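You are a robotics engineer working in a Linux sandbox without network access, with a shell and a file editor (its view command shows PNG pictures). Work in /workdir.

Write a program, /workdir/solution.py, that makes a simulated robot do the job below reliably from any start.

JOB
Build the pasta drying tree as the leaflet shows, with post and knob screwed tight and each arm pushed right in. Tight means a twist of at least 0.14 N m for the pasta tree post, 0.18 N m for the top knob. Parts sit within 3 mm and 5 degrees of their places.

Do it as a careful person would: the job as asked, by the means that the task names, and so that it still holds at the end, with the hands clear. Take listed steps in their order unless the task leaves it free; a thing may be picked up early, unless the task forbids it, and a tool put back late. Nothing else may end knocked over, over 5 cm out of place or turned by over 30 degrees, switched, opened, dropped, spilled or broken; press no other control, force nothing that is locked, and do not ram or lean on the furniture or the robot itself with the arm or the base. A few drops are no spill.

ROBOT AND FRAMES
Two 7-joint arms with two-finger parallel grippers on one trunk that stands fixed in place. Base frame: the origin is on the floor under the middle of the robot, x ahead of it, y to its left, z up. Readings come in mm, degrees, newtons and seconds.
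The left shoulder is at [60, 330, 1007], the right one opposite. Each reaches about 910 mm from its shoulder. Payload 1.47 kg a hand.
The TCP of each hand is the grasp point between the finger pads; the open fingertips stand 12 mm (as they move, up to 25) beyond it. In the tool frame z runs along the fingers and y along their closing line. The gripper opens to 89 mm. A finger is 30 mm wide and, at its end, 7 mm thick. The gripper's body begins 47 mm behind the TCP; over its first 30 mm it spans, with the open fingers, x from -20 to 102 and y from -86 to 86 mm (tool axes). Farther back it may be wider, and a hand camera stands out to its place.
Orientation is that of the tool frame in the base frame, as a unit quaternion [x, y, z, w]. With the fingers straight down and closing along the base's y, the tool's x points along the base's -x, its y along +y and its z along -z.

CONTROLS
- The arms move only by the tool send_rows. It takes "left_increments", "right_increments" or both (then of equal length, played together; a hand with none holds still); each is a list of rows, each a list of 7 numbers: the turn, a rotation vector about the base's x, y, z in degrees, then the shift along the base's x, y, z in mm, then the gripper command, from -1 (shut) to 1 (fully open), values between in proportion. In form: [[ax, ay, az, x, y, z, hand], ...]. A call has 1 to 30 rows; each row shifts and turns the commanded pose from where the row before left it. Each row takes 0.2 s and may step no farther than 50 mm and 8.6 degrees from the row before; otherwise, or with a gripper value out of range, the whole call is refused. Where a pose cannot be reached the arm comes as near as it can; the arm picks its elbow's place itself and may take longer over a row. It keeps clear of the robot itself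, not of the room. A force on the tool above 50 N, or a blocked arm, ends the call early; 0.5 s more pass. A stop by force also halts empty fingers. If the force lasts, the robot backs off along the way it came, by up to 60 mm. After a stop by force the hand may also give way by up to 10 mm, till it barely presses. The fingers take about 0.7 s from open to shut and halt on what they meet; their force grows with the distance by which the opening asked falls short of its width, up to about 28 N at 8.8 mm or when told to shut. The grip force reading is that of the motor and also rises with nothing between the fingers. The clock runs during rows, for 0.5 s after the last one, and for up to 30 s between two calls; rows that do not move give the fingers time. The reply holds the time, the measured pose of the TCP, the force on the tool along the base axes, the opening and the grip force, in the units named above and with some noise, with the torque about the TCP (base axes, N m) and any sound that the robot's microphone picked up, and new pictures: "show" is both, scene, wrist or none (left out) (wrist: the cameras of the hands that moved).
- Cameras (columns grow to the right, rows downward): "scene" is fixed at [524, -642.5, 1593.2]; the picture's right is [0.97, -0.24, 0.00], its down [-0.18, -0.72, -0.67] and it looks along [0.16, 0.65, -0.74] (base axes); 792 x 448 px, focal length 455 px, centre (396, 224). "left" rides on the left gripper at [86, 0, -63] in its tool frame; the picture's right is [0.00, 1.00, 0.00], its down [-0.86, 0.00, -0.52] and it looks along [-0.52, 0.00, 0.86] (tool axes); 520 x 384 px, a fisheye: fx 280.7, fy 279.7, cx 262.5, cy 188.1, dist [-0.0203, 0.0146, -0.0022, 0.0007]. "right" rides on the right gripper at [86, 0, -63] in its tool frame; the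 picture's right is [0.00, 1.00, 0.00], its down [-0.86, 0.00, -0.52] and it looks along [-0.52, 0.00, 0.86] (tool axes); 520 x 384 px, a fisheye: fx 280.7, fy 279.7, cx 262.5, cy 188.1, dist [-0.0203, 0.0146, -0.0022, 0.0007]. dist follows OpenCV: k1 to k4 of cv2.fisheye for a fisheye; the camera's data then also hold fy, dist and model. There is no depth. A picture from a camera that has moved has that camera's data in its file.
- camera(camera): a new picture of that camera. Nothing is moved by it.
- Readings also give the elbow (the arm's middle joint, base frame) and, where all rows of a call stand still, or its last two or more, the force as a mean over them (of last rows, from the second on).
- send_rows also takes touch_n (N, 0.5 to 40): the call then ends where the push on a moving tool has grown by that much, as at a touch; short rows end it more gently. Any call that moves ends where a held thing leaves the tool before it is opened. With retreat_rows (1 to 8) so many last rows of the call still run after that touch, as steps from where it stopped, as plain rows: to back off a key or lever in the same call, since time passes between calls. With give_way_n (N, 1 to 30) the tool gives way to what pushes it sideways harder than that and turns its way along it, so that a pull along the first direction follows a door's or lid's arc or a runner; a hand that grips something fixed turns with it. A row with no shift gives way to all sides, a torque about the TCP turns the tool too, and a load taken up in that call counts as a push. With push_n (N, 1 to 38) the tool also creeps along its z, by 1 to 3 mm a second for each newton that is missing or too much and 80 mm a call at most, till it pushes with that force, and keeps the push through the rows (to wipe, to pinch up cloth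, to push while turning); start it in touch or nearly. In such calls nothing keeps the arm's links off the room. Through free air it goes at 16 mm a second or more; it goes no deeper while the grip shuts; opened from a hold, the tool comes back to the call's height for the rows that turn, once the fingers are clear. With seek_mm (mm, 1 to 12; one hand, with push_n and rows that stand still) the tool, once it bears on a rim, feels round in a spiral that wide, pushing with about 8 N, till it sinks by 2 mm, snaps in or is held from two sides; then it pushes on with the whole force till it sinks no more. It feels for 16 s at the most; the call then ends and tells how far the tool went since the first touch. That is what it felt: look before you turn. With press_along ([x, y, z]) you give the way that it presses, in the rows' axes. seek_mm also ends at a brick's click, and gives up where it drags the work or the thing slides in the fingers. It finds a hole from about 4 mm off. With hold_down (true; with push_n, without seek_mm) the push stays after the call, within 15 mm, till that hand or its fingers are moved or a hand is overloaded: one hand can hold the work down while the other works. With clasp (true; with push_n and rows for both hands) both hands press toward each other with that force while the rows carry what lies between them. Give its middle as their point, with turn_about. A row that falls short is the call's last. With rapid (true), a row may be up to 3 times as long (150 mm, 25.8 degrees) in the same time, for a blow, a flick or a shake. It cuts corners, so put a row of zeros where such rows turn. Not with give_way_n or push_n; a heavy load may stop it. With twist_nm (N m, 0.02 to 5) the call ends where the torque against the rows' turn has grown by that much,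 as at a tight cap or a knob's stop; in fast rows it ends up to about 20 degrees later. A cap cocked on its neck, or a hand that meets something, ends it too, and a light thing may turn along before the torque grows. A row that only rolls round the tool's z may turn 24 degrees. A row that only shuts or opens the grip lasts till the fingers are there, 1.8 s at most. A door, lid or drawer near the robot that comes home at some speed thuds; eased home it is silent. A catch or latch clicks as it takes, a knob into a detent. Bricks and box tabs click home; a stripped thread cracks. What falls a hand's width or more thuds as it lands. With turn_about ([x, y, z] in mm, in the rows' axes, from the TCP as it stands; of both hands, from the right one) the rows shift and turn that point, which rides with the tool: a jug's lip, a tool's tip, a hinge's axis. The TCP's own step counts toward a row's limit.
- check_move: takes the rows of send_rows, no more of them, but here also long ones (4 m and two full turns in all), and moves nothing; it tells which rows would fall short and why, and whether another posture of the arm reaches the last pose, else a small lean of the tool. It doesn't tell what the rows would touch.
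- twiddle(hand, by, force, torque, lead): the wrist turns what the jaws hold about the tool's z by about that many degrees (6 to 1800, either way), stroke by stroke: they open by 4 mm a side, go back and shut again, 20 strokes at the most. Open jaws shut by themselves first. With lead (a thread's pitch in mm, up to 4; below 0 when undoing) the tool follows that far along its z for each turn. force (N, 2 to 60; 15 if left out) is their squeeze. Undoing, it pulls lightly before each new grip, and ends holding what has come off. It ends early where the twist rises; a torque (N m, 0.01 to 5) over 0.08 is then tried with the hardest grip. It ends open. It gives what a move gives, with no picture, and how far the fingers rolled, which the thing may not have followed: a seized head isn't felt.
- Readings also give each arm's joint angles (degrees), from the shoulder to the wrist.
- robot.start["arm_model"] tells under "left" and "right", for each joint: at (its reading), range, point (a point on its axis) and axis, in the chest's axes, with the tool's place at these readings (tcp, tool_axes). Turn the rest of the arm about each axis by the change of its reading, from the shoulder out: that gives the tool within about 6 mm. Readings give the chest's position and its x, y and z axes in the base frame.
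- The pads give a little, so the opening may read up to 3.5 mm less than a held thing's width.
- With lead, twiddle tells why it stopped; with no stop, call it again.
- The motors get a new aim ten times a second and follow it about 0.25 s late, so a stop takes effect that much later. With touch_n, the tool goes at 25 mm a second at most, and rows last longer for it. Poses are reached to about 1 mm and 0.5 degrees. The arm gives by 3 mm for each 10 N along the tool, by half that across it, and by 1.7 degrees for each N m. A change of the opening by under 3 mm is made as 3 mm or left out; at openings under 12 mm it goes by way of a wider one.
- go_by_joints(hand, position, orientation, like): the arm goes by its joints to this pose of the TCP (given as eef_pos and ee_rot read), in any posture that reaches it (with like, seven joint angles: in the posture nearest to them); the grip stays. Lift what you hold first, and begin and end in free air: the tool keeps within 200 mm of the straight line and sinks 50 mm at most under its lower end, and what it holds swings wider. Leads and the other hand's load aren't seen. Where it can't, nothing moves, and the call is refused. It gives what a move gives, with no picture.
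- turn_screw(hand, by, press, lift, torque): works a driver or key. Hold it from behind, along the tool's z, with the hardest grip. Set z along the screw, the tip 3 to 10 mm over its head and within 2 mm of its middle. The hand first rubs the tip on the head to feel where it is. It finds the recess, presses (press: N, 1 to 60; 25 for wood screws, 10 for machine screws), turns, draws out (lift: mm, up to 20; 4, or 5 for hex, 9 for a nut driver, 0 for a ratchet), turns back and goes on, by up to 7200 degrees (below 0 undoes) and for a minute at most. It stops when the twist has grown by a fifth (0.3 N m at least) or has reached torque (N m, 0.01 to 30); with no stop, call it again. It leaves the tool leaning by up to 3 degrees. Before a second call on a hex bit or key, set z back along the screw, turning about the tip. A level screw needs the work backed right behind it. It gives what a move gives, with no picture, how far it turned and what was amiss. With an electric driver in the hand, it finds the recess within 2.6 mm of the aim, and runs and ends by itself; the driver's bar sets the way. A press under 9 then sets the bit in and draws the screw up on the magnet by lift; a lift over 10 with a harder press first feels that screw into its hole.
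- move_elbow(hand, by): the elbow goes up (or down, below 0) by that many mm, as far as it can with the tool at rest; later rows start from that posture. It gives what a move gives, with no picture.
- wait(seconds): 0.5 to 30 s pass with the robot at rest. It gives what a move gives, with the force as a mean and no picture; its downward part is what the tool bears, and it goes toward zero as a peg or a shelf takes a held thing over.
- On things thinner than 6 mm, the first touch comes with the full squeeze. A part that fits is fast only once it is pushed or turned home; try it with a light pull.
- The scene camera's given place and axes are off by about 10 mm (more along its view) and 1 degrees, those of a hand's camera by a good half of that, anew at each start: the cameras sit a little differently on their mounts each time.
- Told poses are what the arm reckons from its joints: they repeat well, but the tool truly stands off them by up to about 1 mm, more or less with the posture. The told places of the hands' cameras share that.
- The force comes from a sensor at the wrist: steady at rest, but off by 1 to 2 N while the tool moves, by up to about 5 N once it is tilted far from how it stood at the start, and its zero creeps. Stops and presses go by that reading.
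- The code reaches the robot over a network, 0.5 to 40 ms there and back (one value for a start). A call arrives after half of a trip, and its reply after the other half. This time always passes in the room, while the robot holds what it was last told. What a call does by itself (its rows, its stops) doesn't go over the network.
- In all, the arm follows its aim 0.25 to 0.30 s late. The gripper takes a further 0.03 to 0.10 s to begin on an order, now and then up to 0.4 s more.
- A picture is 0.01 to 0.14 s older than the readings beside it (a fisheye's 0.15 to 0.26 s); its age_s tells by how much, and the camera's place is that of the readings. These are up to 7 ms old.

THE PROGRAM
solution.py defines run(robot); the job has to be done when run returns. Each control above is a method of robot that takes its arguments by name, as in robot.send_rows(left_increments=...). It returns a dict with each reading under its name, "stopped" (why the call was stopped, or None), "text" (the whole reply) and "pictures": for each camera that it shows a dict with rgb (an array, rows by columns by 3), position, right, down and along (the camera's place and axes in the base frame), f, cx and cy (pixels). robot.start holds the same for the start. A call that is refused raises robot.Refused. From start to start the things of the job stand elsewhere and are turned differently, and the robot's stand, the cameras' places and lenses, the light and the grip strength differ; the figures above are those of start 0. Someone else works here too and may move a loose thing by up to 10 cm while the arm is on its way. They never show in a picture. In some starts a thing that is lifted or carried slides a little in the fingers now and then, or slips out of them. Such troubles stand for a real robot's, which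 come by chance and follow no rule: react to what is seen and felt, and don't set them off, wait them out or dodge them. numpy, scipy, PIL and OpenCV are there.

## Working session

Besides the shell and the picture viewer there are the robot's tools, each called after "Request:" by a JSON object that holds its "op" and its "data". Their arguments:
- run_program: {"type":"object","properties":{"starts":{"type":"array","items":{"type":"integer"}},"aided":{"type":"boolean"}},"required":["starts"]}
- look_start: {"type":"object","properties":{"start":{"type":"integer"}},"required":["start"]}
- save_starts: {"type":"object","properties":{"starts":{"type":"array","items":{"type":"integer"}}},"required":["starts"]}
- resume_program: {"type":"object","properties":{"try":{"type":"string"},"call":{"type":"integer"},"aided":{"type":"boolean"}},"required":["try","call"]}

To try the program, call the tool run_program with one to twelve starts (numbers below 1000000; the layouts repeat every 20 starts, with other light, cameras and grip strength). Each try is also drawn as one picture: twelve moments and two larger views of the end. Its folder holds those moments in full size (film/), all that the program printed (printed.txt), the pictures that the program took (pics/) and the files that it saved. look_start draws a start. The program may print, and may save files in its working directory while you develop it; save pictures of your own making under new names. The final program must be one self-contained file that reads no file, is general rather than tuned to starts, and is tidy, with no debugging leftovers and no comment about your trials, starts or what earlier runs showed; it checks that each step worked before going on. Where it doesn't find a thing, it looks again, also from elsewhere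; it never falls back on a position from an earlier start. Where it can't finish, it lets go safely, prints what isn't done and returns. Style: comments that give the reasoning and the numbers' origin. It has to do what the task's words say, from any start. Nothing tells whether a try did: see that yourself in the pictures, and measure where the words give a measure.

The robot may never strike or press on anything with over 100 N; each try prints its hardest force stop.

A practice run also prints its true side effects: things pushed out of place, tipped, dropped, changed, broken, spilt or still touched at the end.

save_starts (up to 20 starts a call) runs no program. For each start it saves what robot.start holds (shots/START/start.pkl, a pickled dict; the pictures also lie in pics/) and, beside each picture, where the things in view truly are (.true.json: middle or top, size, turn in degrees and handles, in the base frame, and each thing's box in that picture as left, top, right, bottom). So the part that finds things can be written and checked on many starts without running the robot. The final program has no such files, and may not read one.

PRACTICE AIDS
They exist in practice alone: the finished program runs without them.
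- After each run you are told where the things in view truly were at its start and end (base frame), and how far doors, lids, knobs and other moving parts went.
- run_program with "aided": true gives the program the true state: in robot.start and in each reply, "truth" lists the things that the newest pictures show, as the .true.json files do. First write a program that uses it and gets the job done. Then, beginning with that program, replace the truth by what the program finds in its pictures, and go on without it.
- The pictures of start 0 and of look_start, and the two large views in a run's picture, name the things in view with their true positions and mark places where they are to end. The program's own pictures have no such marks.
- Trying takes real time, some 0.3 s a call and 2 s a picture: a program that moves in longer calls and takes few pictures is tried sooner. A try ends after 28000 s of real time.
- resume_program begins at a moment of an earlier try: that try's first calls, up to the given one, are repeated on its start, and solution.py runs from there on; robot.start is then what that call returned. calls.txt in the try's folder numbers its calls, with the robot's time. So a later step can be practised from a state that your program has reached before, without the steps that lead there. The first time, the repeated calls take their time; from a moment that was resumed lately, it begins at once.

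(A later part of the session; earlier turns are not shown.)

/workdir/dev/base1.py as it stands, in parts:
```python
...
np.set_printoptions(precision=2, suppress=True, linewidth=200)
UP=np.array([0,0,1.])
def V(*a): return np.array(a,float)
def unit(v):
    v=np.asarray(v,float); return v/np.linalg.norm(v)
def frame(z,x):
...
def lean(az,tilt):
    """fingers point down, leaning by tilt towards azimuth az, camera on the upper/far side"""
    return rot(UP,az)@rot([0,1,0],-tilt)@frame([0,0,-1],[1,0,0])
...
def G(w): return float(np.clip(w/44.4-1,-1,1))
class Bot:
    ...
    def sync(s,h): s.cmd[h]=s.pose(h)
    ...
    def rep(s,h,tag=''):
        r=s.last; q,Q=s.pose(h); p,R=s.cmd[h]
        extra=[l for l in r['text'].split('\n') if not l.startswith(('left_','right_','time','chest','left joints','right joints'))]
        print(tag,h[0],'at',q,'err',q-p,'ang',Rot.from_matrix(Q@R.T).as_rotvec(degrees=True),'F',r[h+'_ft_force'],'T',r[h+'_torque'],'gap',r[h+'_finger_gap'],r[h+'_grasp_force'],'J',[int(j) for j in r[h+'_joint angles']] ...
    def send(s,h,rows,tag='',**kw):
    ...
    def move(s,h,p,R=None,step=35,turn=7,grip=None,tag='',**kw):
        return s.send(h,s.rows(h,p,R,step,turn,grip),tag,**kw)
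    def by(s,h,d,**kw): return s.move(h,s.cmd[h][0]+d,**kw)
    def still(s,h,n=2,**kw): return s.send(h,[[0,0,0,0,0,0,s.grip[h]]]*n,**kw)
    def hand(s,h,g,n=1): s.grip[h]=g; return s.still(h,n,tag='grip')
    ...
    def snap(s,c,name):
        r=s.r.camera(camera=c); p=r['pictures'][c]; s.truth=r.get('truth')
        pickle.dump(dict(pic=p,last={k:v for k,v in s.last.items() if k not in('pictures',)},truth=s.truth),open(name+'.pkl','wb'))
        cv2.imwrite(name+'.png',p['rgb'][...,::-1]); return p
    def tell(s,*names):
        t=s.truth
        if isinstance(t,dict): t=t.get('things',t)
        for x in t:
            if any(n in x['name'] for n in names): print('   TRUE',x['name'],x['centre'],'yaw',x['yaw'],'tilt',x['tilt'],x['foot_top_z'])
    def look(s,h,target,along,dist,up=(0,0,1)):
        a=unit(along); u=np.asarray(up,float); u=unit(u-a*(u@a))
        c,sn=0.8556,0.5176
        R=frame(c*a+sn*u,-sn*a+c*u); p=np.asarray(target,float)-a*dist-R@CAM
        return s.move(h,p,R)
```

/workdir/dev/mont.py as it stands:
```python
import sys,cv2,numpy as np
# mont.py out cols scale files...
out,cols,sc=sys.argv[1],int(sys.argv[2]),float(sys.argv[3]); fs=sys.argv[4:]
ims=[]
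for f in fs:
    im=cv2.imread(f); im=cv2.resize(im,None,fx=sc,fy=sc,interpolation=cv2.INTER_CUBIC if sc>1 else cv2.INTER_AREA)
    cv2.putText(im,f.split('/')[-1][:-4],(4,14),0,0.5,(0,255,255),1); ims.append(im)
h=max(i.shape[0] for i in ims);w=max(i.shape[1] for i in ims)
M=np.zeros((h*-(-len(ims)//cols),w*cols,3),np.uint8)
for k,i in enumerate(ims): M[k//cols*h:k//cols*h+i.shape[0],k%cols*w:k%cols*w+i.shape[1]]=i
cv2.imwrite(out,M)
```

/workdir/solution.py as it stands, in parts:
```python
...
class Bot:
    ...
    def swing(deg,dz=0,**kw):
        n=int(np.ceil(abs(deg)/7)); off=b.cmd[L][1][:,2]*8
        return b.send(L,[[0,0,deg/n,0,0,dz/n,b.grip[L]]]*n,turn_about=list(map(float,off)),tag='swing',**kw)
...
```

```bash
cd /workdir; R=$(ls -d runs/* | tail -1); cat $R/printed.txt | cut -c1-260 | head -40
```

```text
 l at [692.5  92.  874.3] err [0. 0. 0.] ang [0. 0. 0.] F [2.5, -0.5, -0.1] T [-0.05, -0.1, 0.26] gap 25.7 27.4 J [-27, 85, 61, 112, -22, -65, -58] t 34.5
 l at [692.6  92.  874.3] err [ 0.1  0.  10. ] ang [0. 0. 0.] F [0.3, 0.9, 0.4] T [-0.05, -0.09, 0.28] gap 25.7 27.6 J [-27, 85, 61, 112, -22, -65, -58] t 36.2 stopped in row 6 (left hand): the force on the tool changed by as much as was asked; the commanded p
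 l at [692.5  92.  874.3] err [-0.1  0.   0. ] ang [ 0.   -0.   -0.16] F [2.6, 0.3, -0.1] T [-0.04, -0.11, 0.29] gap 25.7 28.0 J [-27, 85, 61, 112, -22, -65, -58] t 37.3
   TRUE pasta tree foot [699.0, 88.0, 761.0] yaw -164.0 tilt 0 [740.0, 782.0]
   TRUE pasta tree post [698.0, 88.0, 903.0] yaw -112.0 tilt 0 [773.0, 1033.0]
swing l at [690.7  89.5 874.5] err [-3.98 -5.27  0.2 ] ang [-0.19 -0.11 -0.74] F [-3.0, -1.4, 0.9] T [-0.07, 0.14, 0.15] gap 25.7 28.1 J [-46, 99, 67, 105, -69, -22, -34] t 38.7 the left forearm leant on something, up to 21 N
   TRUE pasta tree foot [694.0, 82.0, 761.0] yaw -167.0 tilt 0 [740.0, 782.0]
   TRUE pasta tree post [694.0, 82.0, 903.0] yaw -137.0 tilt 0 [773.0, 1033.0]
swing l at [694.3  91.1 874. ] err [-3.44 -5.3  -0.3 ] ang [-0.22  0.01 -0.47] F [0.7, -6.5, -0.1] T [-0.2, -0.24, 0.11] gap 25.7 27.6 J [-51, 115, 90, 97, -30, 30, -84] t 40.1 the left forearm leant on something, up to 15 N
   TRUE pasta tree foot [695.0, 81.0, 761.0] yaw -167.0 tilt 0 [740.0, 782.0]
   TRUE pasta tree post [695.0, 82.0, 903.0] yaw -161.0 tilt 0 [773.0, 1033.0]
grip l at [696.2  95.4 874.3] err [-1.54 -1.    0.  ] ang [ 0.25 -0.05 -0.  ] F [-0.2, -1.5, -0.2] T [-0.1, -0.06, 0.14] gap 40.3 0.1 J [-51, 115, 89, 97, -30, 29, -83] t 41.1
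   TRUE pasta tree foot [695.0, 81.0, 761.0] yaw -167.0 tilt 0 [740.0, 782.0]
   TRUE pasta tree post [695.0, 81.0, 903.0] yaw -161.0 tilt 0 [773.0, 1033.0]
swing l at [690.7  85.6 874.1] err [-1.48 -0.94 -0.2 ] ang [-0.    0.18 -0.47] F [-0.7, -1.1, -0.3] T [0.03, -0.05, 0.2] gap 40.3 0.1 J [1, 107, 89, 76, -16, -94, -85] t 44.3
grip l at [690.3  83.8 874.2] err [-1.88 -2.74 -0.1 ] ang [-0.01  0.26 -0.8 ] F [0.2, -3.8, -0.1] T [-0.01, -0.03, 0.15] gap 25.7 28.3 J [2, 107, 89, 76, -16, -94, -85] t 45.3
swing l at [694.9  91.6 874.7] err [-2.84 -4.8   0.7 ] ang [-0.16 -0.04 -0.41] F [-0.8, -5.6, 1.3] T [-0.26, 0.05, 0.04] gap 25.1 27.6 J [-51, 113, 88, 97, -25, 28, -86] t 48.4
grip l at [695.   91.5 874.7] err [-2.74 -4.9   0.7 ] ang [-0.27 -0.06 -0.3 ] F [0.2, -1.7, -0.1] T [-0.08, -0.05, 0.1] gap 39.9 0.0 J [-51, 113, 88, 98, -25, 28, -86] t 49.7
   TRUE pasta tree foot [694.0, 85.0, 761.0] yaw -167.0 tilt 0 [740.0, 782.0]
   TRUE pasta tree post [694.0, 85.0, 903.0] yaw 112.0 tilt 0 [773.0, 1033.0]
swing l at [691.3  85.8 873.4] err [-0.88 -0.74 -0.6 ] ang [-0.21 -0.09 -0.22] F [-0.5, -1.0, -0.6] T [0.04, -0.08, 0.19] gap 39.9 0.1 J [2, 107, 89, 76, -17, -94, -85] t 52.9
grip l at [690.8  85.5 873.8] err [-1.38 -1.04 -0.2 ] ang [-0.14 -0.   -0.31] F [-1.2, 0.4, -0.2] T [0.03, -0.05, 0.15] gap 25.1 28.2 J [2, 107, 89, 76, -17, -94, -85] t 54.0
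swing l at [694.4  91.7 874.7] err [-3.34 -4.7   1.  ] ang [-0.11  0.02 -0.59] F [-0.5, -5.1, 1.9] T [0.18, -0.21, 0.09] gap 25.1 28.1 J [-51, 113, 88, 97, -25, 29, -87] t 57.1
grip l at [694.4  91.5 874.7] err [-3.34 -4.9   1.  ] ang [-0.11  0.02 -0.59] F [0.2, -1.4, 0.1] T [-0.04, -0.05, 0.09] gap 39.9 0.1 J [-51, 113, 88, 97, -25, 29, -87] t 58.4
   TRUE pasta tree foot [694.0, 85.0, 761.0] yaw -168.0 tilt 0 [740.0, 782.0]
   TRUE pasta tree post [694.0, 85.0, 902.0] yaw 23.0 tilt 0 [772.0, 1032.0]
swing l at [690.8  85.9 873.6] err [-1.38 -0.64 -0.1 ] ang [ 0.02  0.02 -0.31] F [-0.6, -0.8, -0.4] T [0.04, -0.08, 0.15] gap 39.9 0.0 J [2, 107, 89, 76, -16, -94, -85] t 61.7
grip l at [690.8  85.6 874.9] err [-1.38 -0.94  1.2 ] ang [ 0.03 -0.06 -0.14] F [-0.9, -1.1, -0.4] T [0.06, -0.1, 0.18] gap 25.1 27.7 J [2, 107, 89, 76, -16, -94, -85] t 62.6
swing l at [694.5  91.8 875.5] err [-3.24 -4.6   2.1 ] ang [-0.11  0.02 -0.36] F [-1.0, -4.7, 1.2] T [-0.29, 0.04, 0.08] gap 25.1 28.2 J [-51, 113, 88, 97, -26, 28, -86] t 65.7
grip l at [696.3  95.4 874.2] err [-1.44 -1.    0.8 ] ang [-0.11  0.02 -0.36] F [-0.2, -1.4, 0.2] T [-0.03, -0.04, 0.13] gap 39.9 0.0 J [-51, 113, 88, 97, -25, 29, -86] t 66.6
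   TRUE pasta tree foot [694.0, 85.0, 761.0] yaw -168.0 tilt 0 [740.0, 782.0]
   TRUE pasta tree post [694.0, 85.0, 902.0] yaw -66.0 tilt 0 [772.0, 1032.0]
swing l at [691.1  85.3 873.7] err [-1.08 -1.24  0.3 ] ang [-0.06  0.01 -0.39] F [-0.5, -0.9, -0.4] T [0.03, -0.05, 0.17] gap 39.9 0.0 J [2, 107, 89, 76, -16, -94, -85] t 69.9
grip l at [691.   85.8 873.9] err [-1.18 -0.74  0.5 ] ang [ 0.02  0.02 -0.15] F [-1.4, 0.6, 0.3] T [0.02, -0.03, 0.21] gap 25.1 28.7 J [2, 107, 89, 76, -16, -94, -85] t 71.0
swing l at [694.   91.  874.8] err [-3.74 -5.4   1.7 ] ang [-0.16 -0.04 -0.41] F [0.2, -4.8, 0.9] T [-0.29, -0.03, 0.09] gap 25.1 27.5 J [-51, 113, 88, 98, -26, 28, -86] t 74.2
grip l at [696.4  95.4 874. ] err [-1.34 -1.    0.9 ] ang [-0.27 -0.06 -0.52] F [0.1, -1.6, -0.1] T [-0.08, -0.04, 0.09] gap 39.9 0.2 J [-51, 113, 88, 97, -25, 29, -87] t 75.1
   TRUE pasta tree foot [694.0, 85.0, 761.0] yaw -168.0 tilt 0 [740.0, 782.0]
   TRUE pasta tree post [694.0, 85.0, 902.0] yaw -155.0 tilt 0 [772.0, 1032.0]
swing l at [691.1  85.3 873.8] err [-1.08 -1.24  0.7 ] ang [-0.07  0.09 -0.22] F [-0.6, -0.7, -0.3] T [0.02, -0.06, 0.14] gap 39.9 0.1 J [2, 107, 89, 76, -16, -94, -85] t 78.4
grip l at [691.1  85.5 873.8] err [-1.08 -1.04  0.7 ] ang [-0.07  0.09 -0.22] F [-0.6, -0.9, -0.6] T [0.04, -0.1, 0.18] gap 25.1 27.9 J [2, 107, 89, 76, -16, -94, -85] t 79.3
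```

```bash
cd /workdir; python - <<'EOF'
s=open('dev/base1.py').read()
s=s.replace("UP=np.array([0,0,1.])","""UP=np.array([0,0,1.])
def print(*a):
    with open('log.txt','a') as f: f.write(' '.join(str(x) for x in a)+'\\n')""",1)
s=s.replace("'err',q-p,'ang',Rot.from_matrix(Q@R.T).as_rotvec(degrees=True),","'e',np.round(q-p,1),'a',np.round(Rot.from_matrix(Q@R.T).as_rotvec(degrees=True),1),")
s+='''    def swing(s,h,axis,deg,dz=0,turn=8,**kw):
        n=int(np.ceil(abs(deg)/turn)); off=np.asarray(axis,float)-s.cmd[h][0]; off[2]=0
        return s.send(h,[[0,0,deg/n,0,0,dz/n,s.grip[h]]]*n,turn_about=list(map(float,off)),tag='swing',**kw)
    def where(s,name):
        return [x for x in s.truth if name in x['name']]
'''
open('dev/base1.py','w').write(s)
EOF
cat > dev/e5.py <<'EOF'
def run(robot):
    b=Bot(robot); L,Rt='left','right'; b.grip[L]=-1
    b.hand(L,G(60)); b.by(L,-b.cmd[L][1][:,2]*70+V(0,0,30)); b.move(L,[560,250,1020]); 
    b.move(L,[560,250,1020],lean(-25,40))
    b.move(Rt,[600,-80,1060],lean(33,40))
    # pictures of the right hand from the side
    b.look(L,[540,-120,1110],[0.2,-0.9,-0.35],330); b.snap(L,'h0')
    b.move(L,[560,350,1020],lean(-25,40))
    c=V(699,88,1000); az=33
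    b.move(Rt,c+V(0,0,60),lean(az,40),grip=G(30)); b.snap(Rt,'a0')
    b.move(Rt,c); b.snap(Rt,'a1'); b.snap('scene','s0')
    b.swing(Rt,c,35)
    for i in range(24):
        b.hand(Rt,-1); r=b.swing(Rt,c,-70,-0.24,twist_nm=0.2); 
        if r['stopped']:
            b.still(Rt,3); b.snap(Rt,'a2'); b.tell('post','foot'); break
        b.hand(Rt,G(28))
        if i%4==0: b.snap(Rt,'a3'); b.tell('post','foot')
        b.swing(Rt,c,70)
    for i in range(6):
        b.swing(Rt,c,-3); b.still(Rt,3); b.snap(Rt,'a2'); b.tell('post','foot')
EOF
cat dev/base1.py dev/e5.py > solution.py
```

```text
(no output)
```

Request:
{"op": "resume_program", "data": {"try": "runs/004_start0", "call": 26, "aided": true}}

```text
start 0: the program ran to its end; ended at 217 s after 121 calls; force stops 0; side effects: pasta post is still touched; picture: runs/006_start0/film.png
truly, at the start (base frame, mm): pasta tree foot middle [699.0, 87.0, 761.0], turned -164.0 degrees; six-sided hub middle [596.0, -115.0, 757.0], turned -89.0 degrees; long drying arm middle [678.0, 526.0, 761.0], turned -1.0 degrees; long drying arm middle [677.0, 491.0, 761.0], turned -1.0 degrees; long drying arm middle [676.0, 456.0, 761.0], turned -1.0 degrees; long drying arm middle [676.0, 421.0, 761.0], turned -1.0 degrees; long drying arm middle [675.0, 386.0, 761.0], turned -1.0 degrees; long drying arm middle [674.0, 351.0, 761.0], turned -1.0 degrees; square hub middle [696.0, -113.0, 757.0], turned -89.0 degrees; short drying arm middle [632.0, -210.0, 761.0], turned 1.0 degrees; short drying arm middle [633.0, -245.0, 761.0], turned 1.0 degrees; short drying arm middle [634.0, -280.0, 761.0], turned 1.0 degrees; short drying arm middle [634.0, -315.0, 761.0], turned 1.0 degrees; spacer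 sleeve middle [791.0, -112.0, 766.0], turned -89.0 degrees; pasta tree post middle [673.0, 304.0, 766.0], turned -91.0 degrees; top knob middle [792.0, -202.0, 761.0], turned -89.0 degrees
truly, at the end (base frame, mm): pasta tree foot middle [695.0, 89.0, 762.0], turned -170.0 degrees; six-sided hub middle [596.0, -115.0, 757.0], turned -89.0 degrees; long drying arm middle [678.0, 526.0, 761.0], turned -1.0 degrees; long drying arm middle [677.0, 491.0, 761.0], turned -1.0 degrees; long drying arm middle [676.0, 456.0, 761.0], turned -1.0 degrees; long drying arm middle [676.0, 421.0, 761.0], turned -1.0 degrees; long drying arm middle [675.0, 386.0, 761.0], turned -1.0 degrees; long drying arm middle [674.0, 351.0, 761.0], turned -1.0 degrees; square hub middle [696.0, -113.0, 757.0], turned -89.0 degrees; short drying arm middle [632.0, -210.0, 761.0], turned 1.0 degrees; short drying arm middle [633.0, -245.0, 761.0], turned 1.0 degrees; short drying arm middle [634.0, -280.0, 761.0], turned 1.0 degrees; short drying arm middle [634.0, -315.0, 761.0], turned 1.0 degrees; spacer sleeve middle [791.0, -112.0, 766.0], turned -89.0 degrees; pasta tree post middle [696.0, 89.0, 899.0], turned -112.0 degrees; top knob middle [792.0, -202.0, 761.0], turned -89.0 degrees
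```

```bash
cd /workdir; R=$(ls -d runs/* | tail -1); cat $R/log.txt | cut -c1-230 | awk 'NR<22 || NR>0' > /tmp/l; head -24 /tmp/l; echo ...; grep TRUE /tmp/l | head -12; tail -32 /tmp/l;  python dev/mont.py v/a.png 2 1.5 $R/{h0,a0,a1,s0}.png
```

```text
grip l at [691.3  91.6 874.5] e [-1.2 -0.4  0.2] a [-0.  -0.1 -0.5] F [-0.2, -1.2, -0.2] T [-0.05, -0.05, 0.24] gap 60.4 0.0 J [-27, 85, 61, 112, -22, -64, -58] t 34.5
 l at [627.5 120.2 903.7] e [-1.3 -0.7 -0.4] a [ 0.1  0.1 -0.6] F [-0.2, -1.4, 0.0] T [-0.03, -0.02, 0.25] gap 60.4 0.0 J [-35, 78, 61, 130, -20, -72, -59] t 35.6
 l at [ 559.   248.7 1019.9] e [-1.  -1.3 -0.1] a [ 0.1  0.1 -0.4] F [-0.4, -1.4, -0.4] T [-0.06, -0.08, 0.27] gap 60.4 0.0 J [-75, 57, 79, 157, -19, -59, -49] t 37.5
 l at [ 558.7  249.1 1020.4] e [-1.3 -0.9  0.4] a [ 0.1  0.3 -0.1] F [-0.3, -0.8, 0.2] T [0.07, -0.02, 0.09] gap 60.4 0.0 J [-137, 19, 145, 141, 4, 16, -23] t 39.6
 r at [ 599.6  -80.5 1059.7] e [-0.4 -0.5 -0.3] a [-0.3  0.   0. ] F [-0.1, 0.4, 0.1] T [-0.06, 0.0, -0.04] gap 88.8 0.0 J [35, -1, -11, 120, 13, 22, -19] t 40.9
 l at [ 489.5  105.  1154. ] e [-0.4 -0.5  0.1] a [ 0.1  0.  -0. ] F [-0.3, -1.8, 0.0] T [-0.11, -0.04, 0.16] gap 60.4 0.0 J [-77, 91, 107, 145, 6, 8, -81] t 43.9
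 l at [ 559.   349.5 1019.3] e [-1.  -0.5 -0.7] a [-0.1  0.3  0.1] F [-0.2, -0.7, 0.2] T [0.04, -0.01, 0.08] gap 60.4 0.1 J [-135, 24, 130, 139, 6, 22, -37] t 47.0
 r at [ 698.7   88.  1059.7] e [-0.3  0.  -0.3] a [-0.2  0.2 -0.3] F [0.0, 0.1, -0.1] T [-0.01, 0.0, 0.0] gap 30.0 0.0 J [40, 31, -9, 76, 7, 33, -3] t 48.8
 r at [698.9  87.8 999.7] e [-0.1 -0.2 -0.3] a [-0.2 -0.  -0.3] F [-0.4, -0.1, 0.2] T [0.0, -0.03, -0.02] gap 30.0 0.1 J [39, 33, -8, 82, 8, 24, -4] t 49.8
swing r at [ 699.    87.9 1000.1] e [ 0.  -0.1  0.1] a [-0.1  0.  -0.2] F [-0.2, 0.0, 0.4] T [-0.04, 0.0, -0.02] gap 30.0 0.0 J [17, 39, 16, 70, 22, 41, -53] t 51.3
grip r at [ 698.9   88.  1000.2] e [-0.1  0.   0.2] a [-0.   0.1 -0.2] F [-0.1, -0.2, 0.3] T [-0.02, 0.01, 0.01] gap 15.5 27.8 J [17, 39, 16, 70, 22, 41, -53] t 52.4
swing r at [699.3  87.5 999.9] e [ 0.3 -0.5  0.1] a [-0.   0.2  0. ] F [-0.4, -0.4, 0.2] T [0.01, 0.02, -0.02] gap 15.5 28.5 J [61, 44, -36, 71, -2, 39, 43] t 54.8
grip r at [699.2  87.6 999.9] e [ 0.2 -0.4  0.1] a [-0.   0.2  0. ] F [-0.1, -0.2, 0.1] T [0.03, 0.0, 0.01] gap 28.4 0.0 J [61, 44, -36, 71, -2, 39, 44] t 55.7
   TRUE pasta tree foot [699.0, 88.0, 761.0] yaw -164.0 tilt 0 [740.0, 782.0]
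   TRUE pasta tree post [699.0, 88.0, 903.0] yaw 179.0 tilt 0 [773.0, 1033.0]
swing r at [ 699.1   88.  1000.8] e [0.1 0.  1. ] a [-0.1 -0.1 -0. ] F [0.0, -0.2, -0.1] T [0.04, -0.01, 0.01] gap 28.4 0.0 J [16, 39, 18, 70, 20, 40, -52] t 58.2
grip r at [699.1  88.2 999.8] e [0.1 0.2 0. ] a [ 0.  -0.  -0.1] F [-1.0, 0.3, 0.8] T [0.05, 0.07, 0.01] gap 15.5 27.5 J [16, 40, 18, 70, 20, 40, -53] t 59.1
swing r at [699.6  87.7 999.5] e [ 0.6 -0.3 -0. ] a [ 0.1  0.1 -0.2] F [-0.5, -0.9, 0.2] T [0.05, 0.05, 0.0] gap 15.5 28.0 J [61, 44, -36, 71, -1, 39, 43] t 62.2
grip r at [ 699.6   88.  1000. ] e [0.6 0.  0.5] a [ 0.1  0.1 -0.2] F [0.0, 0.0, 0.3] T [0.01, 0.03, -0.02] gap 28.4 0.1 J [61, 44, -36, 70, -1, 39, 43] t 63.1
swing r at [ 698.7   88.  1000.6] e [-0.3  0.   1.1] a [-0.2 -0.2 -0.3] F [-0.1, -0.3, 0.3] T [-0.01, 0.0, -0.01] gap 28.4 0.1 J [16, 39, 17, 71, 20, 40, -52] t 65.6
grip r at [698.8  88.  999.7] e [-0.2  0.   0.2] a [-0.2 -0.2 -0.3] F [-0.1, -0.1, 0.8] T [-0.02, -0.01, -0.02] gap 15.5 27.6 J [16, 39, 17, 71, 20, 40, -52] t 66.5
swing r at [699.2  87.7 999.4] e [ 0.2 -0.3  0.1] a [-0.3  0.3  0.1] F [0.2, -0.2, -1.1] T [0.02, 0.05, -0.03] gap 15.5 27.7 J [61, 44, -36, 70, -2, 40, 43] t 70.0
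grip r at [699.5  87.4 999.7] e [ 0.5 -0.6  0.4] a [-0.   0.1  0. ] F [0.1, 0.0, 0.1] T [0.02, 0.02, -0.01] gap 28.4 0.0 J [61, 43, -36, 71, -2, 39, 44] t 71.6
swing r at [ 698.7   88.3 1000. ] e [-0.3  0.3  0.7] a [ 0.1 -0.3  0. ] F [-0.3, 0.0, 0.1] T [0.0, -0.03, -0.03] gap 28.4 0.1 J [15, 39, 18, 71, 20, 40, -53] t 74.0
...
   TRUE pasta tree foot [699.0, 88.0, 761.0] yaw -164.0 tilt 0 [740.0, 782.0]
   TRUE pasta tree post [699.0, 88.0, 903.0] yaw 179.0 tilt 0 [773.0, 1033.0]
   TRUE pasta tree foot [699.0, 88.0, 761.0] yaw -164.0 tilt 0 [740.0, 782.0]
   TRUE pasta tree post [699.0, 88.0, 902.0] yaw -101.0 tilt 0 [772.0, 1032.0]
   TRUE pasta tree foot [699.0, 88.0, 761.0] yaw -164.0 tilt 0 [740.0, 782.0]
   TRUE pasta tree post [699.0, 88.0, 901.0] yaw -19.0 tilt 0 [771.0, 1031.0]
   TRUE pasta tree foot [699.0, 88.0, 761.0] yaw -165.0 tilt 0 [740.0, 782.0]
   TRUE pasta tree post [699.0, 88.0, 900.0] yaw 65.0 tilt 0 [770.0, 1030.0]
   TRUE pasta tree foot [699.0, 87.0, 761.0] yaw -166.0 tilt 0 [740.0, 782.0]
   TRUE pasta tree post [699.0, 87.0, 899.0] yaw 145.0 tilt 0 [769.0, 1029.0]
   TRUE pasta tree foot [699.0, 87.0, 761.0] yaw -167.0 tilt 0 [740.0, 782.0]
   TRUE pasta tree post [699.0, 87.0, 898.0] yaw -104.0 tilt 0 [768.0, 1028.0]
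swing r at [699.4  87.7 999. ] e [ 0.4 -0.3  3.8] a [-0.3  0.1 -0.2] F [-0.2, -0.2, -2.1] T [-0.09, 0.14, -0.05] gap 15.5 27.9 J [58, 42, -31, 70, -7, 40, 47] t 195.7
grip r at [699.4  87.6 998.7] e [ 0.4 -0.4  3.5] a [ 0.2 -0.  -0.2] F [0.1, 0.1, 0.3] T [0.01, 0.05, -0.02] gap 28.1 0.1 J [58, 42, -31, 71, -7, 39, 47] t 197.4
swing r at [697.9  89.6 999.9] e [-1.1  1.6  4.7] a [-0.2  0.1  0.2] F [0.2, 1.0, 0.3] T [-0.12, 0.06, -0.02] gap 28.1 0.0 J [12, 40, 23, 70, 15, 40, -50] t 199.8
grip r at [699.1  88.7 999.9] e [0.1 0.7 4.7] a [-0.2  0.1  0.2] F [-2.1, 0.4, 0.4] T [0.02, 0.04, 0.0] gap 15.5 27.4 J [12, 41, 23, 70, 15, 40, -50] t 200.7
swing r at [699.2  87.3 999.6] e [ 0.2 -0.7  4.6] a [-0.  -0.1 20.9] F [-0.6, -0.4, 1.2] T [0.02, 0.03, -0.01] gap 15.5 27.2 J [47, 35, -16, 81, -4, 26, 21] t 203.6 stopped in row 7 (right hand): the torque grew by the amount aske
 r at [699.2  87.5 999.6] e [0.  0.2 0. ] a [0. 0. 0.] F [-1.4, -2.1, 0.6] T [-0.01, 0.03, 0.0] gap 15.5 27.8 J [47, 35, -16, 81, -4, 26, 21] t 204.8
   TRUE pasta tree foot [699.0, 87.0, 761.0] yaw -167.0 tilt 0 [740.0, 782.0]
   TRUE pasta tree post [699.0, 87.0, 898.0] yaw -104.0 tilt 0 [768.0, 1028.0]
swing r at [699.2  87.5 999.6] e [0.  0.2 0. ] a [-0.1 -0.   0.5] F [0.6, -1.0, 0.7] T [0.01, 0.07, 0.21] gap 15.5 27.9 J [49, 35, -18, 80, -5, 27, 24] t 205.5
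 r at [699.2  87.4 999.6] e [0.  0.1 0. ] a [-0.1 -0.   0.5] F [0.6, -1.0, 0.5] T [-0.01, 0.07, 0.19] gap 15.5 28.1 J [49, 35, -18, 80, -5, 27, 24] t 206.6
   TRUE pasta tree foot [699.0, 87.0, 761.0] yaw -167.0 tilt 0 [740.0, 782.0]
   TRUE pasta tree post [699.0, 87.0, 898.0] yaw -104.0 tilt 0 [768.0, 1028.0]
swing r at [699.3  87.5 999.6] e [0.2 0.2 0. ] a [0.  0.  0.5] F [0.7, -1.1, 0.6] T [0.0, 0.08, 0.2] gap 15.5 27.7 J [51, 36, -21, 79, -6, 28, 29] t 207.3
 r at [699.3  87.5 999.6] e [0.2 0.2 0. ] a [0.  0.  0.5] F [0.6, -1.0, 0.6] T [0.01, 0.09, 0.15] gap 15.5 28.2 J [51, 36, -21, 79, -6, 28, 29] t 208.4
   TRUE pasta tree foot [699.0, 87.0, 761.0] yaw -167.0 tilt 0 [740.0, 782.0]
   TRUE pasta tree post [699.0, 87.0, 898.0] yaw -106.0 tilt 0 [768.0, 1028.0]
swing r at [699.4  87.4 999.6] e [0.3 0.1 0. ] a [0.2 0.2 0.3] F [0.8, -1.2, 0.8] T [-0.03, 0.1, 0.19] gap 15.5 28.0 J [52, 37, -23, 78, -7, 30, 33] t 209.2
 r at [699.5  87.4 999.6] e [0.4 0.1 0. ] a [0.2 0.2 0.3] F [0.6, -1.3, 0.5] T [0.07, 0.09, 0.13] gap 15.5 27.8 J [52, 37, -23, 78, -7, 30, 33] t 210.3
   TRUE pasta tree foot [699.0, 87.0, 761.0] yaw -167.0 tilt 0 [740.0, 782.0]
   TRUE pasta tree post [699.0, 87.0, 898.0] yaw -107.0 tilt 0 [768.0, 1028.0]
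swing r at [699.6  87.4 999.5] e [ 0.5  0.1 -0.1] a [0.1 0.1 0.3] F [1.1, -1.5, 0.4] T [-0.07, 0.03, 0.11] gap 15.5 27.6 J [54, 38, -25, 76, -8, 32, 37] t 211.8
 r at [699.6  87.4 999.6] e [0.5 0.1 0. ] a [0.1 0.1 0.3] F [1.0, -1.4, 0.4] T [-0.09, 0.04, 0.11] gap 15.5 28.0 J [54, 38, -25, 76, -8, 32, 37] t 212.9
   TRUE pasta tree foot [699.0, 87.0, 761.0] yaw -167.0 tilt 0 [740.0, 782.0]
   TRUE pasta tree post [699.0, 87.0, 898.0] yaw -109.0 tilt 0 [768.0, 1028.0]
swing r at [699.4  87.1 999.5] e [ 0.4 -0.2 -0.1] a [0.1 0.1 0.3] F [1.7, -1.9, -0.9] T [0.1, 0.11, 0.1] gap 15.5 28.1 J [55, 39, -27, 75, -8, 34, 40] t 213.6
 r at [699.2  87.4 999.7] e [0.2 0.1 0.1] a [-0.   0.   0.3] F [1.4, -2.1, -1.6] T [0.05, 0.05, 0.01] gap 15.5 27.8 J [55, 39, -27, 75, -8, 35, 41] t 214.7
   TRUE pasta tree foot [698.0, 87.0, 761.0] yaw -167.0 tilt 0 [740.0, 782.0]
   TRUE pasta tree post [698.0, 87.0, 898.0] yaw -109.0 tilt 0 [768.0, 1028.0]
swing r at [ 697.6   90.  1000. ] e [-1.4  2.7  0.4] a [0.1 0.3 0.4] F [-2.8, -1.4, -1.5] T [0.04, 0.3, 0.04] gap 15.5 28.1 J [57, 40, -28, 72, -8, 37, 44] t 215.5
 r at [ 697.6   90.1 1000. ] e [-1.4  2.8  0.4] a [0.1 0.3 0.4] F [-2.5, -1.4, -1.5] T [0.07, 0.3, 0.06] gap 15.5 27.6 J [57, 40, -28, 72, -8, 37, 44] t 216.6
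   TRUE pasta tree foot [695.0, 89.0, 762.0] yaw -170.0 tilt 0 [740.0, 783.0]
   TRUE pasta tree post [696.0, 89.0, 899.0] yaw -112.0 tilt 0 [769.0, 1029.0]
```

View /workdir/v/a.png

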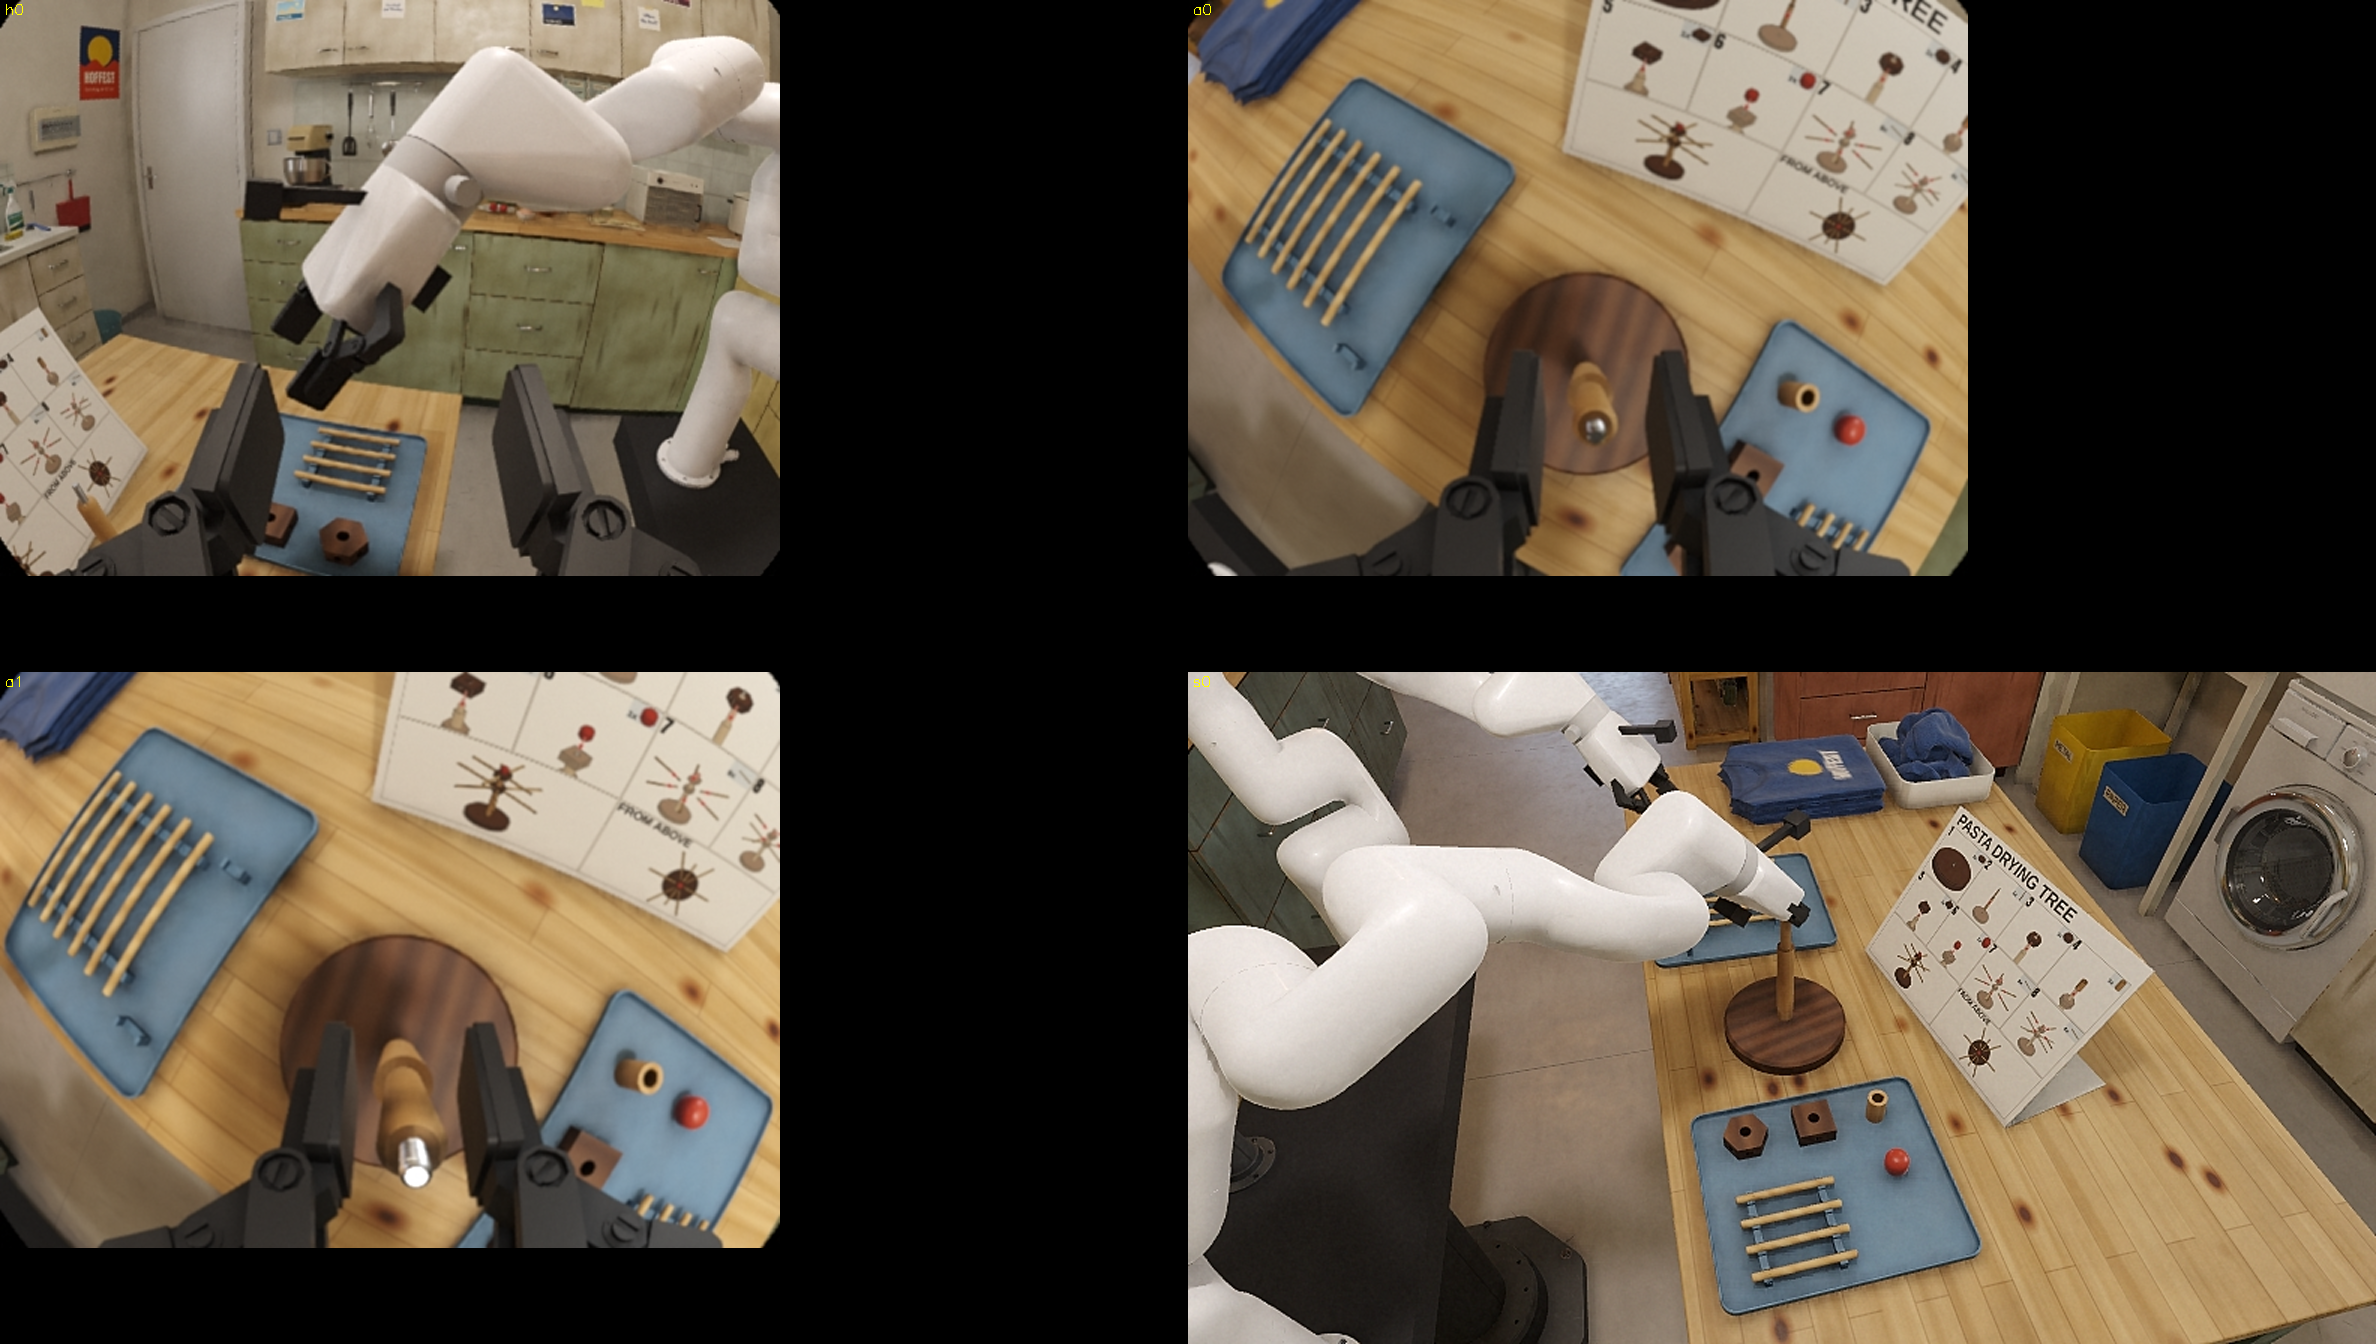

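```bash
cd /workdir; grep -n "208.4\|206.6" runs/006_start0/calls.txt; cat > dev/e6.py <<'EOF'
def run(robot):
    b=Bot(robot); L,Rt='left','right'; b.grip[Rt]=-1; b.grip[L]=G(60)
    b.hand(Rt,G(40)); b.by(Rt,V(0,0,70)); b.still(Rt)
    b.send(Rt,[[0,0,0,0,0,0.04,b.grip[Rt]]]*30,tag='small'); b.send(Rt,[[0,0,0,0,0,0.14,b.grip[Rt]]]*15,tag='small')
    b.send(Rt,[[0,0,0.04,0,0,0,b.grip[Rt]]]*30,tag='small'); b.sync(Rt)
    c=V(699,87.3,0)
    for k,(name,p,az,w,zt,z0) in enumerate([('six',V(596,-115,773),1,56,29,918),('spacer',V(791,-112,778),15,28,34,944),('square',V(696,-113,773),1,54,29,989)]):
        b.move(Rt,[620,-60,1050],lean(az,40))
        b.move(Rt,p+V(0,0,80),grip=G(w+24)); b.snap(Rt,'p%d'%k)
        b.move(Rt,p,step=20); b.hand(Rt,-1); b.snap(Rt,'q%d'%k)
        b.by(Rt,V(0,0,60),step=15); b.move(Rt,[640,-40,1080]); b.move(Rt,c+V(0,0,1028+zt+8),lean(31,40)); b.still(Rt,3); b.snap(Rt,'r%d'%k); b.tell(name,'post')
        b.move(Rt,c+V(0,0,z0+zt-6),step=5,touch_n=6); b.still(Rt,3); b.snap(Rt,'s%d'%k); b.tell(name,'post')
        b.send(Rt,[[0,0,0,0,0,0,-1]]*6,push_n=10,press_along=[0,0,-1],tag='push'); b.snap(Rt,'s%d'%k); b.tell(name,'post')
        if k==0:
            b.by(Rt,V(0,0,1)); b.swing(Rt,c,-8,turn=2); b.snap(Rt,'s%d'%k); b.tell(name,'post','foot'); b.swing(Rt,c,8,turn=2)
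        b.hand(Rt,G(w+20)); b.by(Rt,-b.cmd[Rt][1][:,2]*60); b.move(Rt,V(620,20,1090));  b.snap(Rt,'t%d'%k); b.tell(name,'post','foot')
EOF
cat dev/base1.py dev/e6.py > solution.py
```

```text
131:131 206.6 s send_rows
132:132 206.6 s camera
134:134 208.4 s send_rows
135:135 208.4 s camera
```

Request:
{"op": "resume_program", "data": {"try": "runs/006_start0", "call": 134, "aided": true}}

```text
start 0: the program ran to its end; ended at 306 s after 70 calls; force stops 0; side effects: none; picture: runs/007_start0/film.png
truly, at the start (base frame, mm): pasta tree foot middle [699.0, 87.0, 761.0], turned -164.0 degrees; six-sided hub middle [596.0, -115.0, 757.0], turned -89.0 degrees; long drying arm middle [678.0, 526.0, 761.0], turned -1.0 degrees; long drying arm middle [677.0, 491.0, 761.0], turned -1.0 degrees; long drying arm middle [676.0, 456.0, 761.0], turned -1.0 degrees; long drying arm middle [676.0, 421.0, 761.0], turned -1.0 degrees; long drying arm middle [675.0, 386.0, 761.0], turned -1.0 degrees; long drying arm middle [674.0, 351.0, 761.0], turned -1.0 degrees; square hub middle [696.0, -113.0, 757.0], turned -89.0 degrees; short drying arm middle [632.0, -210.0, 761.0], turned 1.0 degrees; short drying arm middle [633.0, -245.0, 761.0], turned 1.0 degrees; short drying arm middle [634.0, -280.0, 761.0], turned 1.0 degrees; short drying arm middle [634.0, -315.0, 761.0], turned 1.0 degrees; spacer sleeve middle [791.0, -112.0, 766.0], turned -89.0 degrees; pasta tree post middle [673.0, 304.0, 766.0], turned -91.0 degrees; top knob middle [792.0, -202.0, 761.0], turned -89.0 degrees
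truly, at the end (base frame, mm): pasta tree foot middle [699.0, 87.0, 761.0], turned -167.0 degrees; six-sided hub middle [699.0, 87.0, 931.0], turned -59.0 degrees; long drying arm middle [678.0, 526.0, 761.0], turned -1.0 degrees; long drying arm middle [677.0, 491.0, 761.0], turned -1.0 degrees; long drying arm middle [676.0, 456.0, 761.0], turned -1.0 degrees; long drying arm middle [676.0, 421.0, 761.0], turned -1.0 degrees; long drying arm middle [675.0, 386.0, 761.0], turned -1.0 degrees; long drying arm middle [674.0, 351.0, 761.0], turned -1.0 degrees; square hub middle [699.0, 87.0, 1002.0], turned -59.0 degrees; short drying arm middle [633.0, -210.0, 761.0], turned 1.0 degrees; short drying arm middle [633.0, -245.0, 761.0], turned 1.0 degrees; short drying arm middle [634.0, -280.0, 761.0], turned 1.0 degrees; short drying arm middle [634.0, -315.0, 761.0], turned 1.0 degrees; spacer sleeve middle [699.0, 88.0, 967.0], turned -74.0 degrees; pasta tree post middle [699.0, 87.0, 898.0], turned -106.0 degrees; top knob middle [793.0, -201.0, 761.0], turned -89.0 degrees
```

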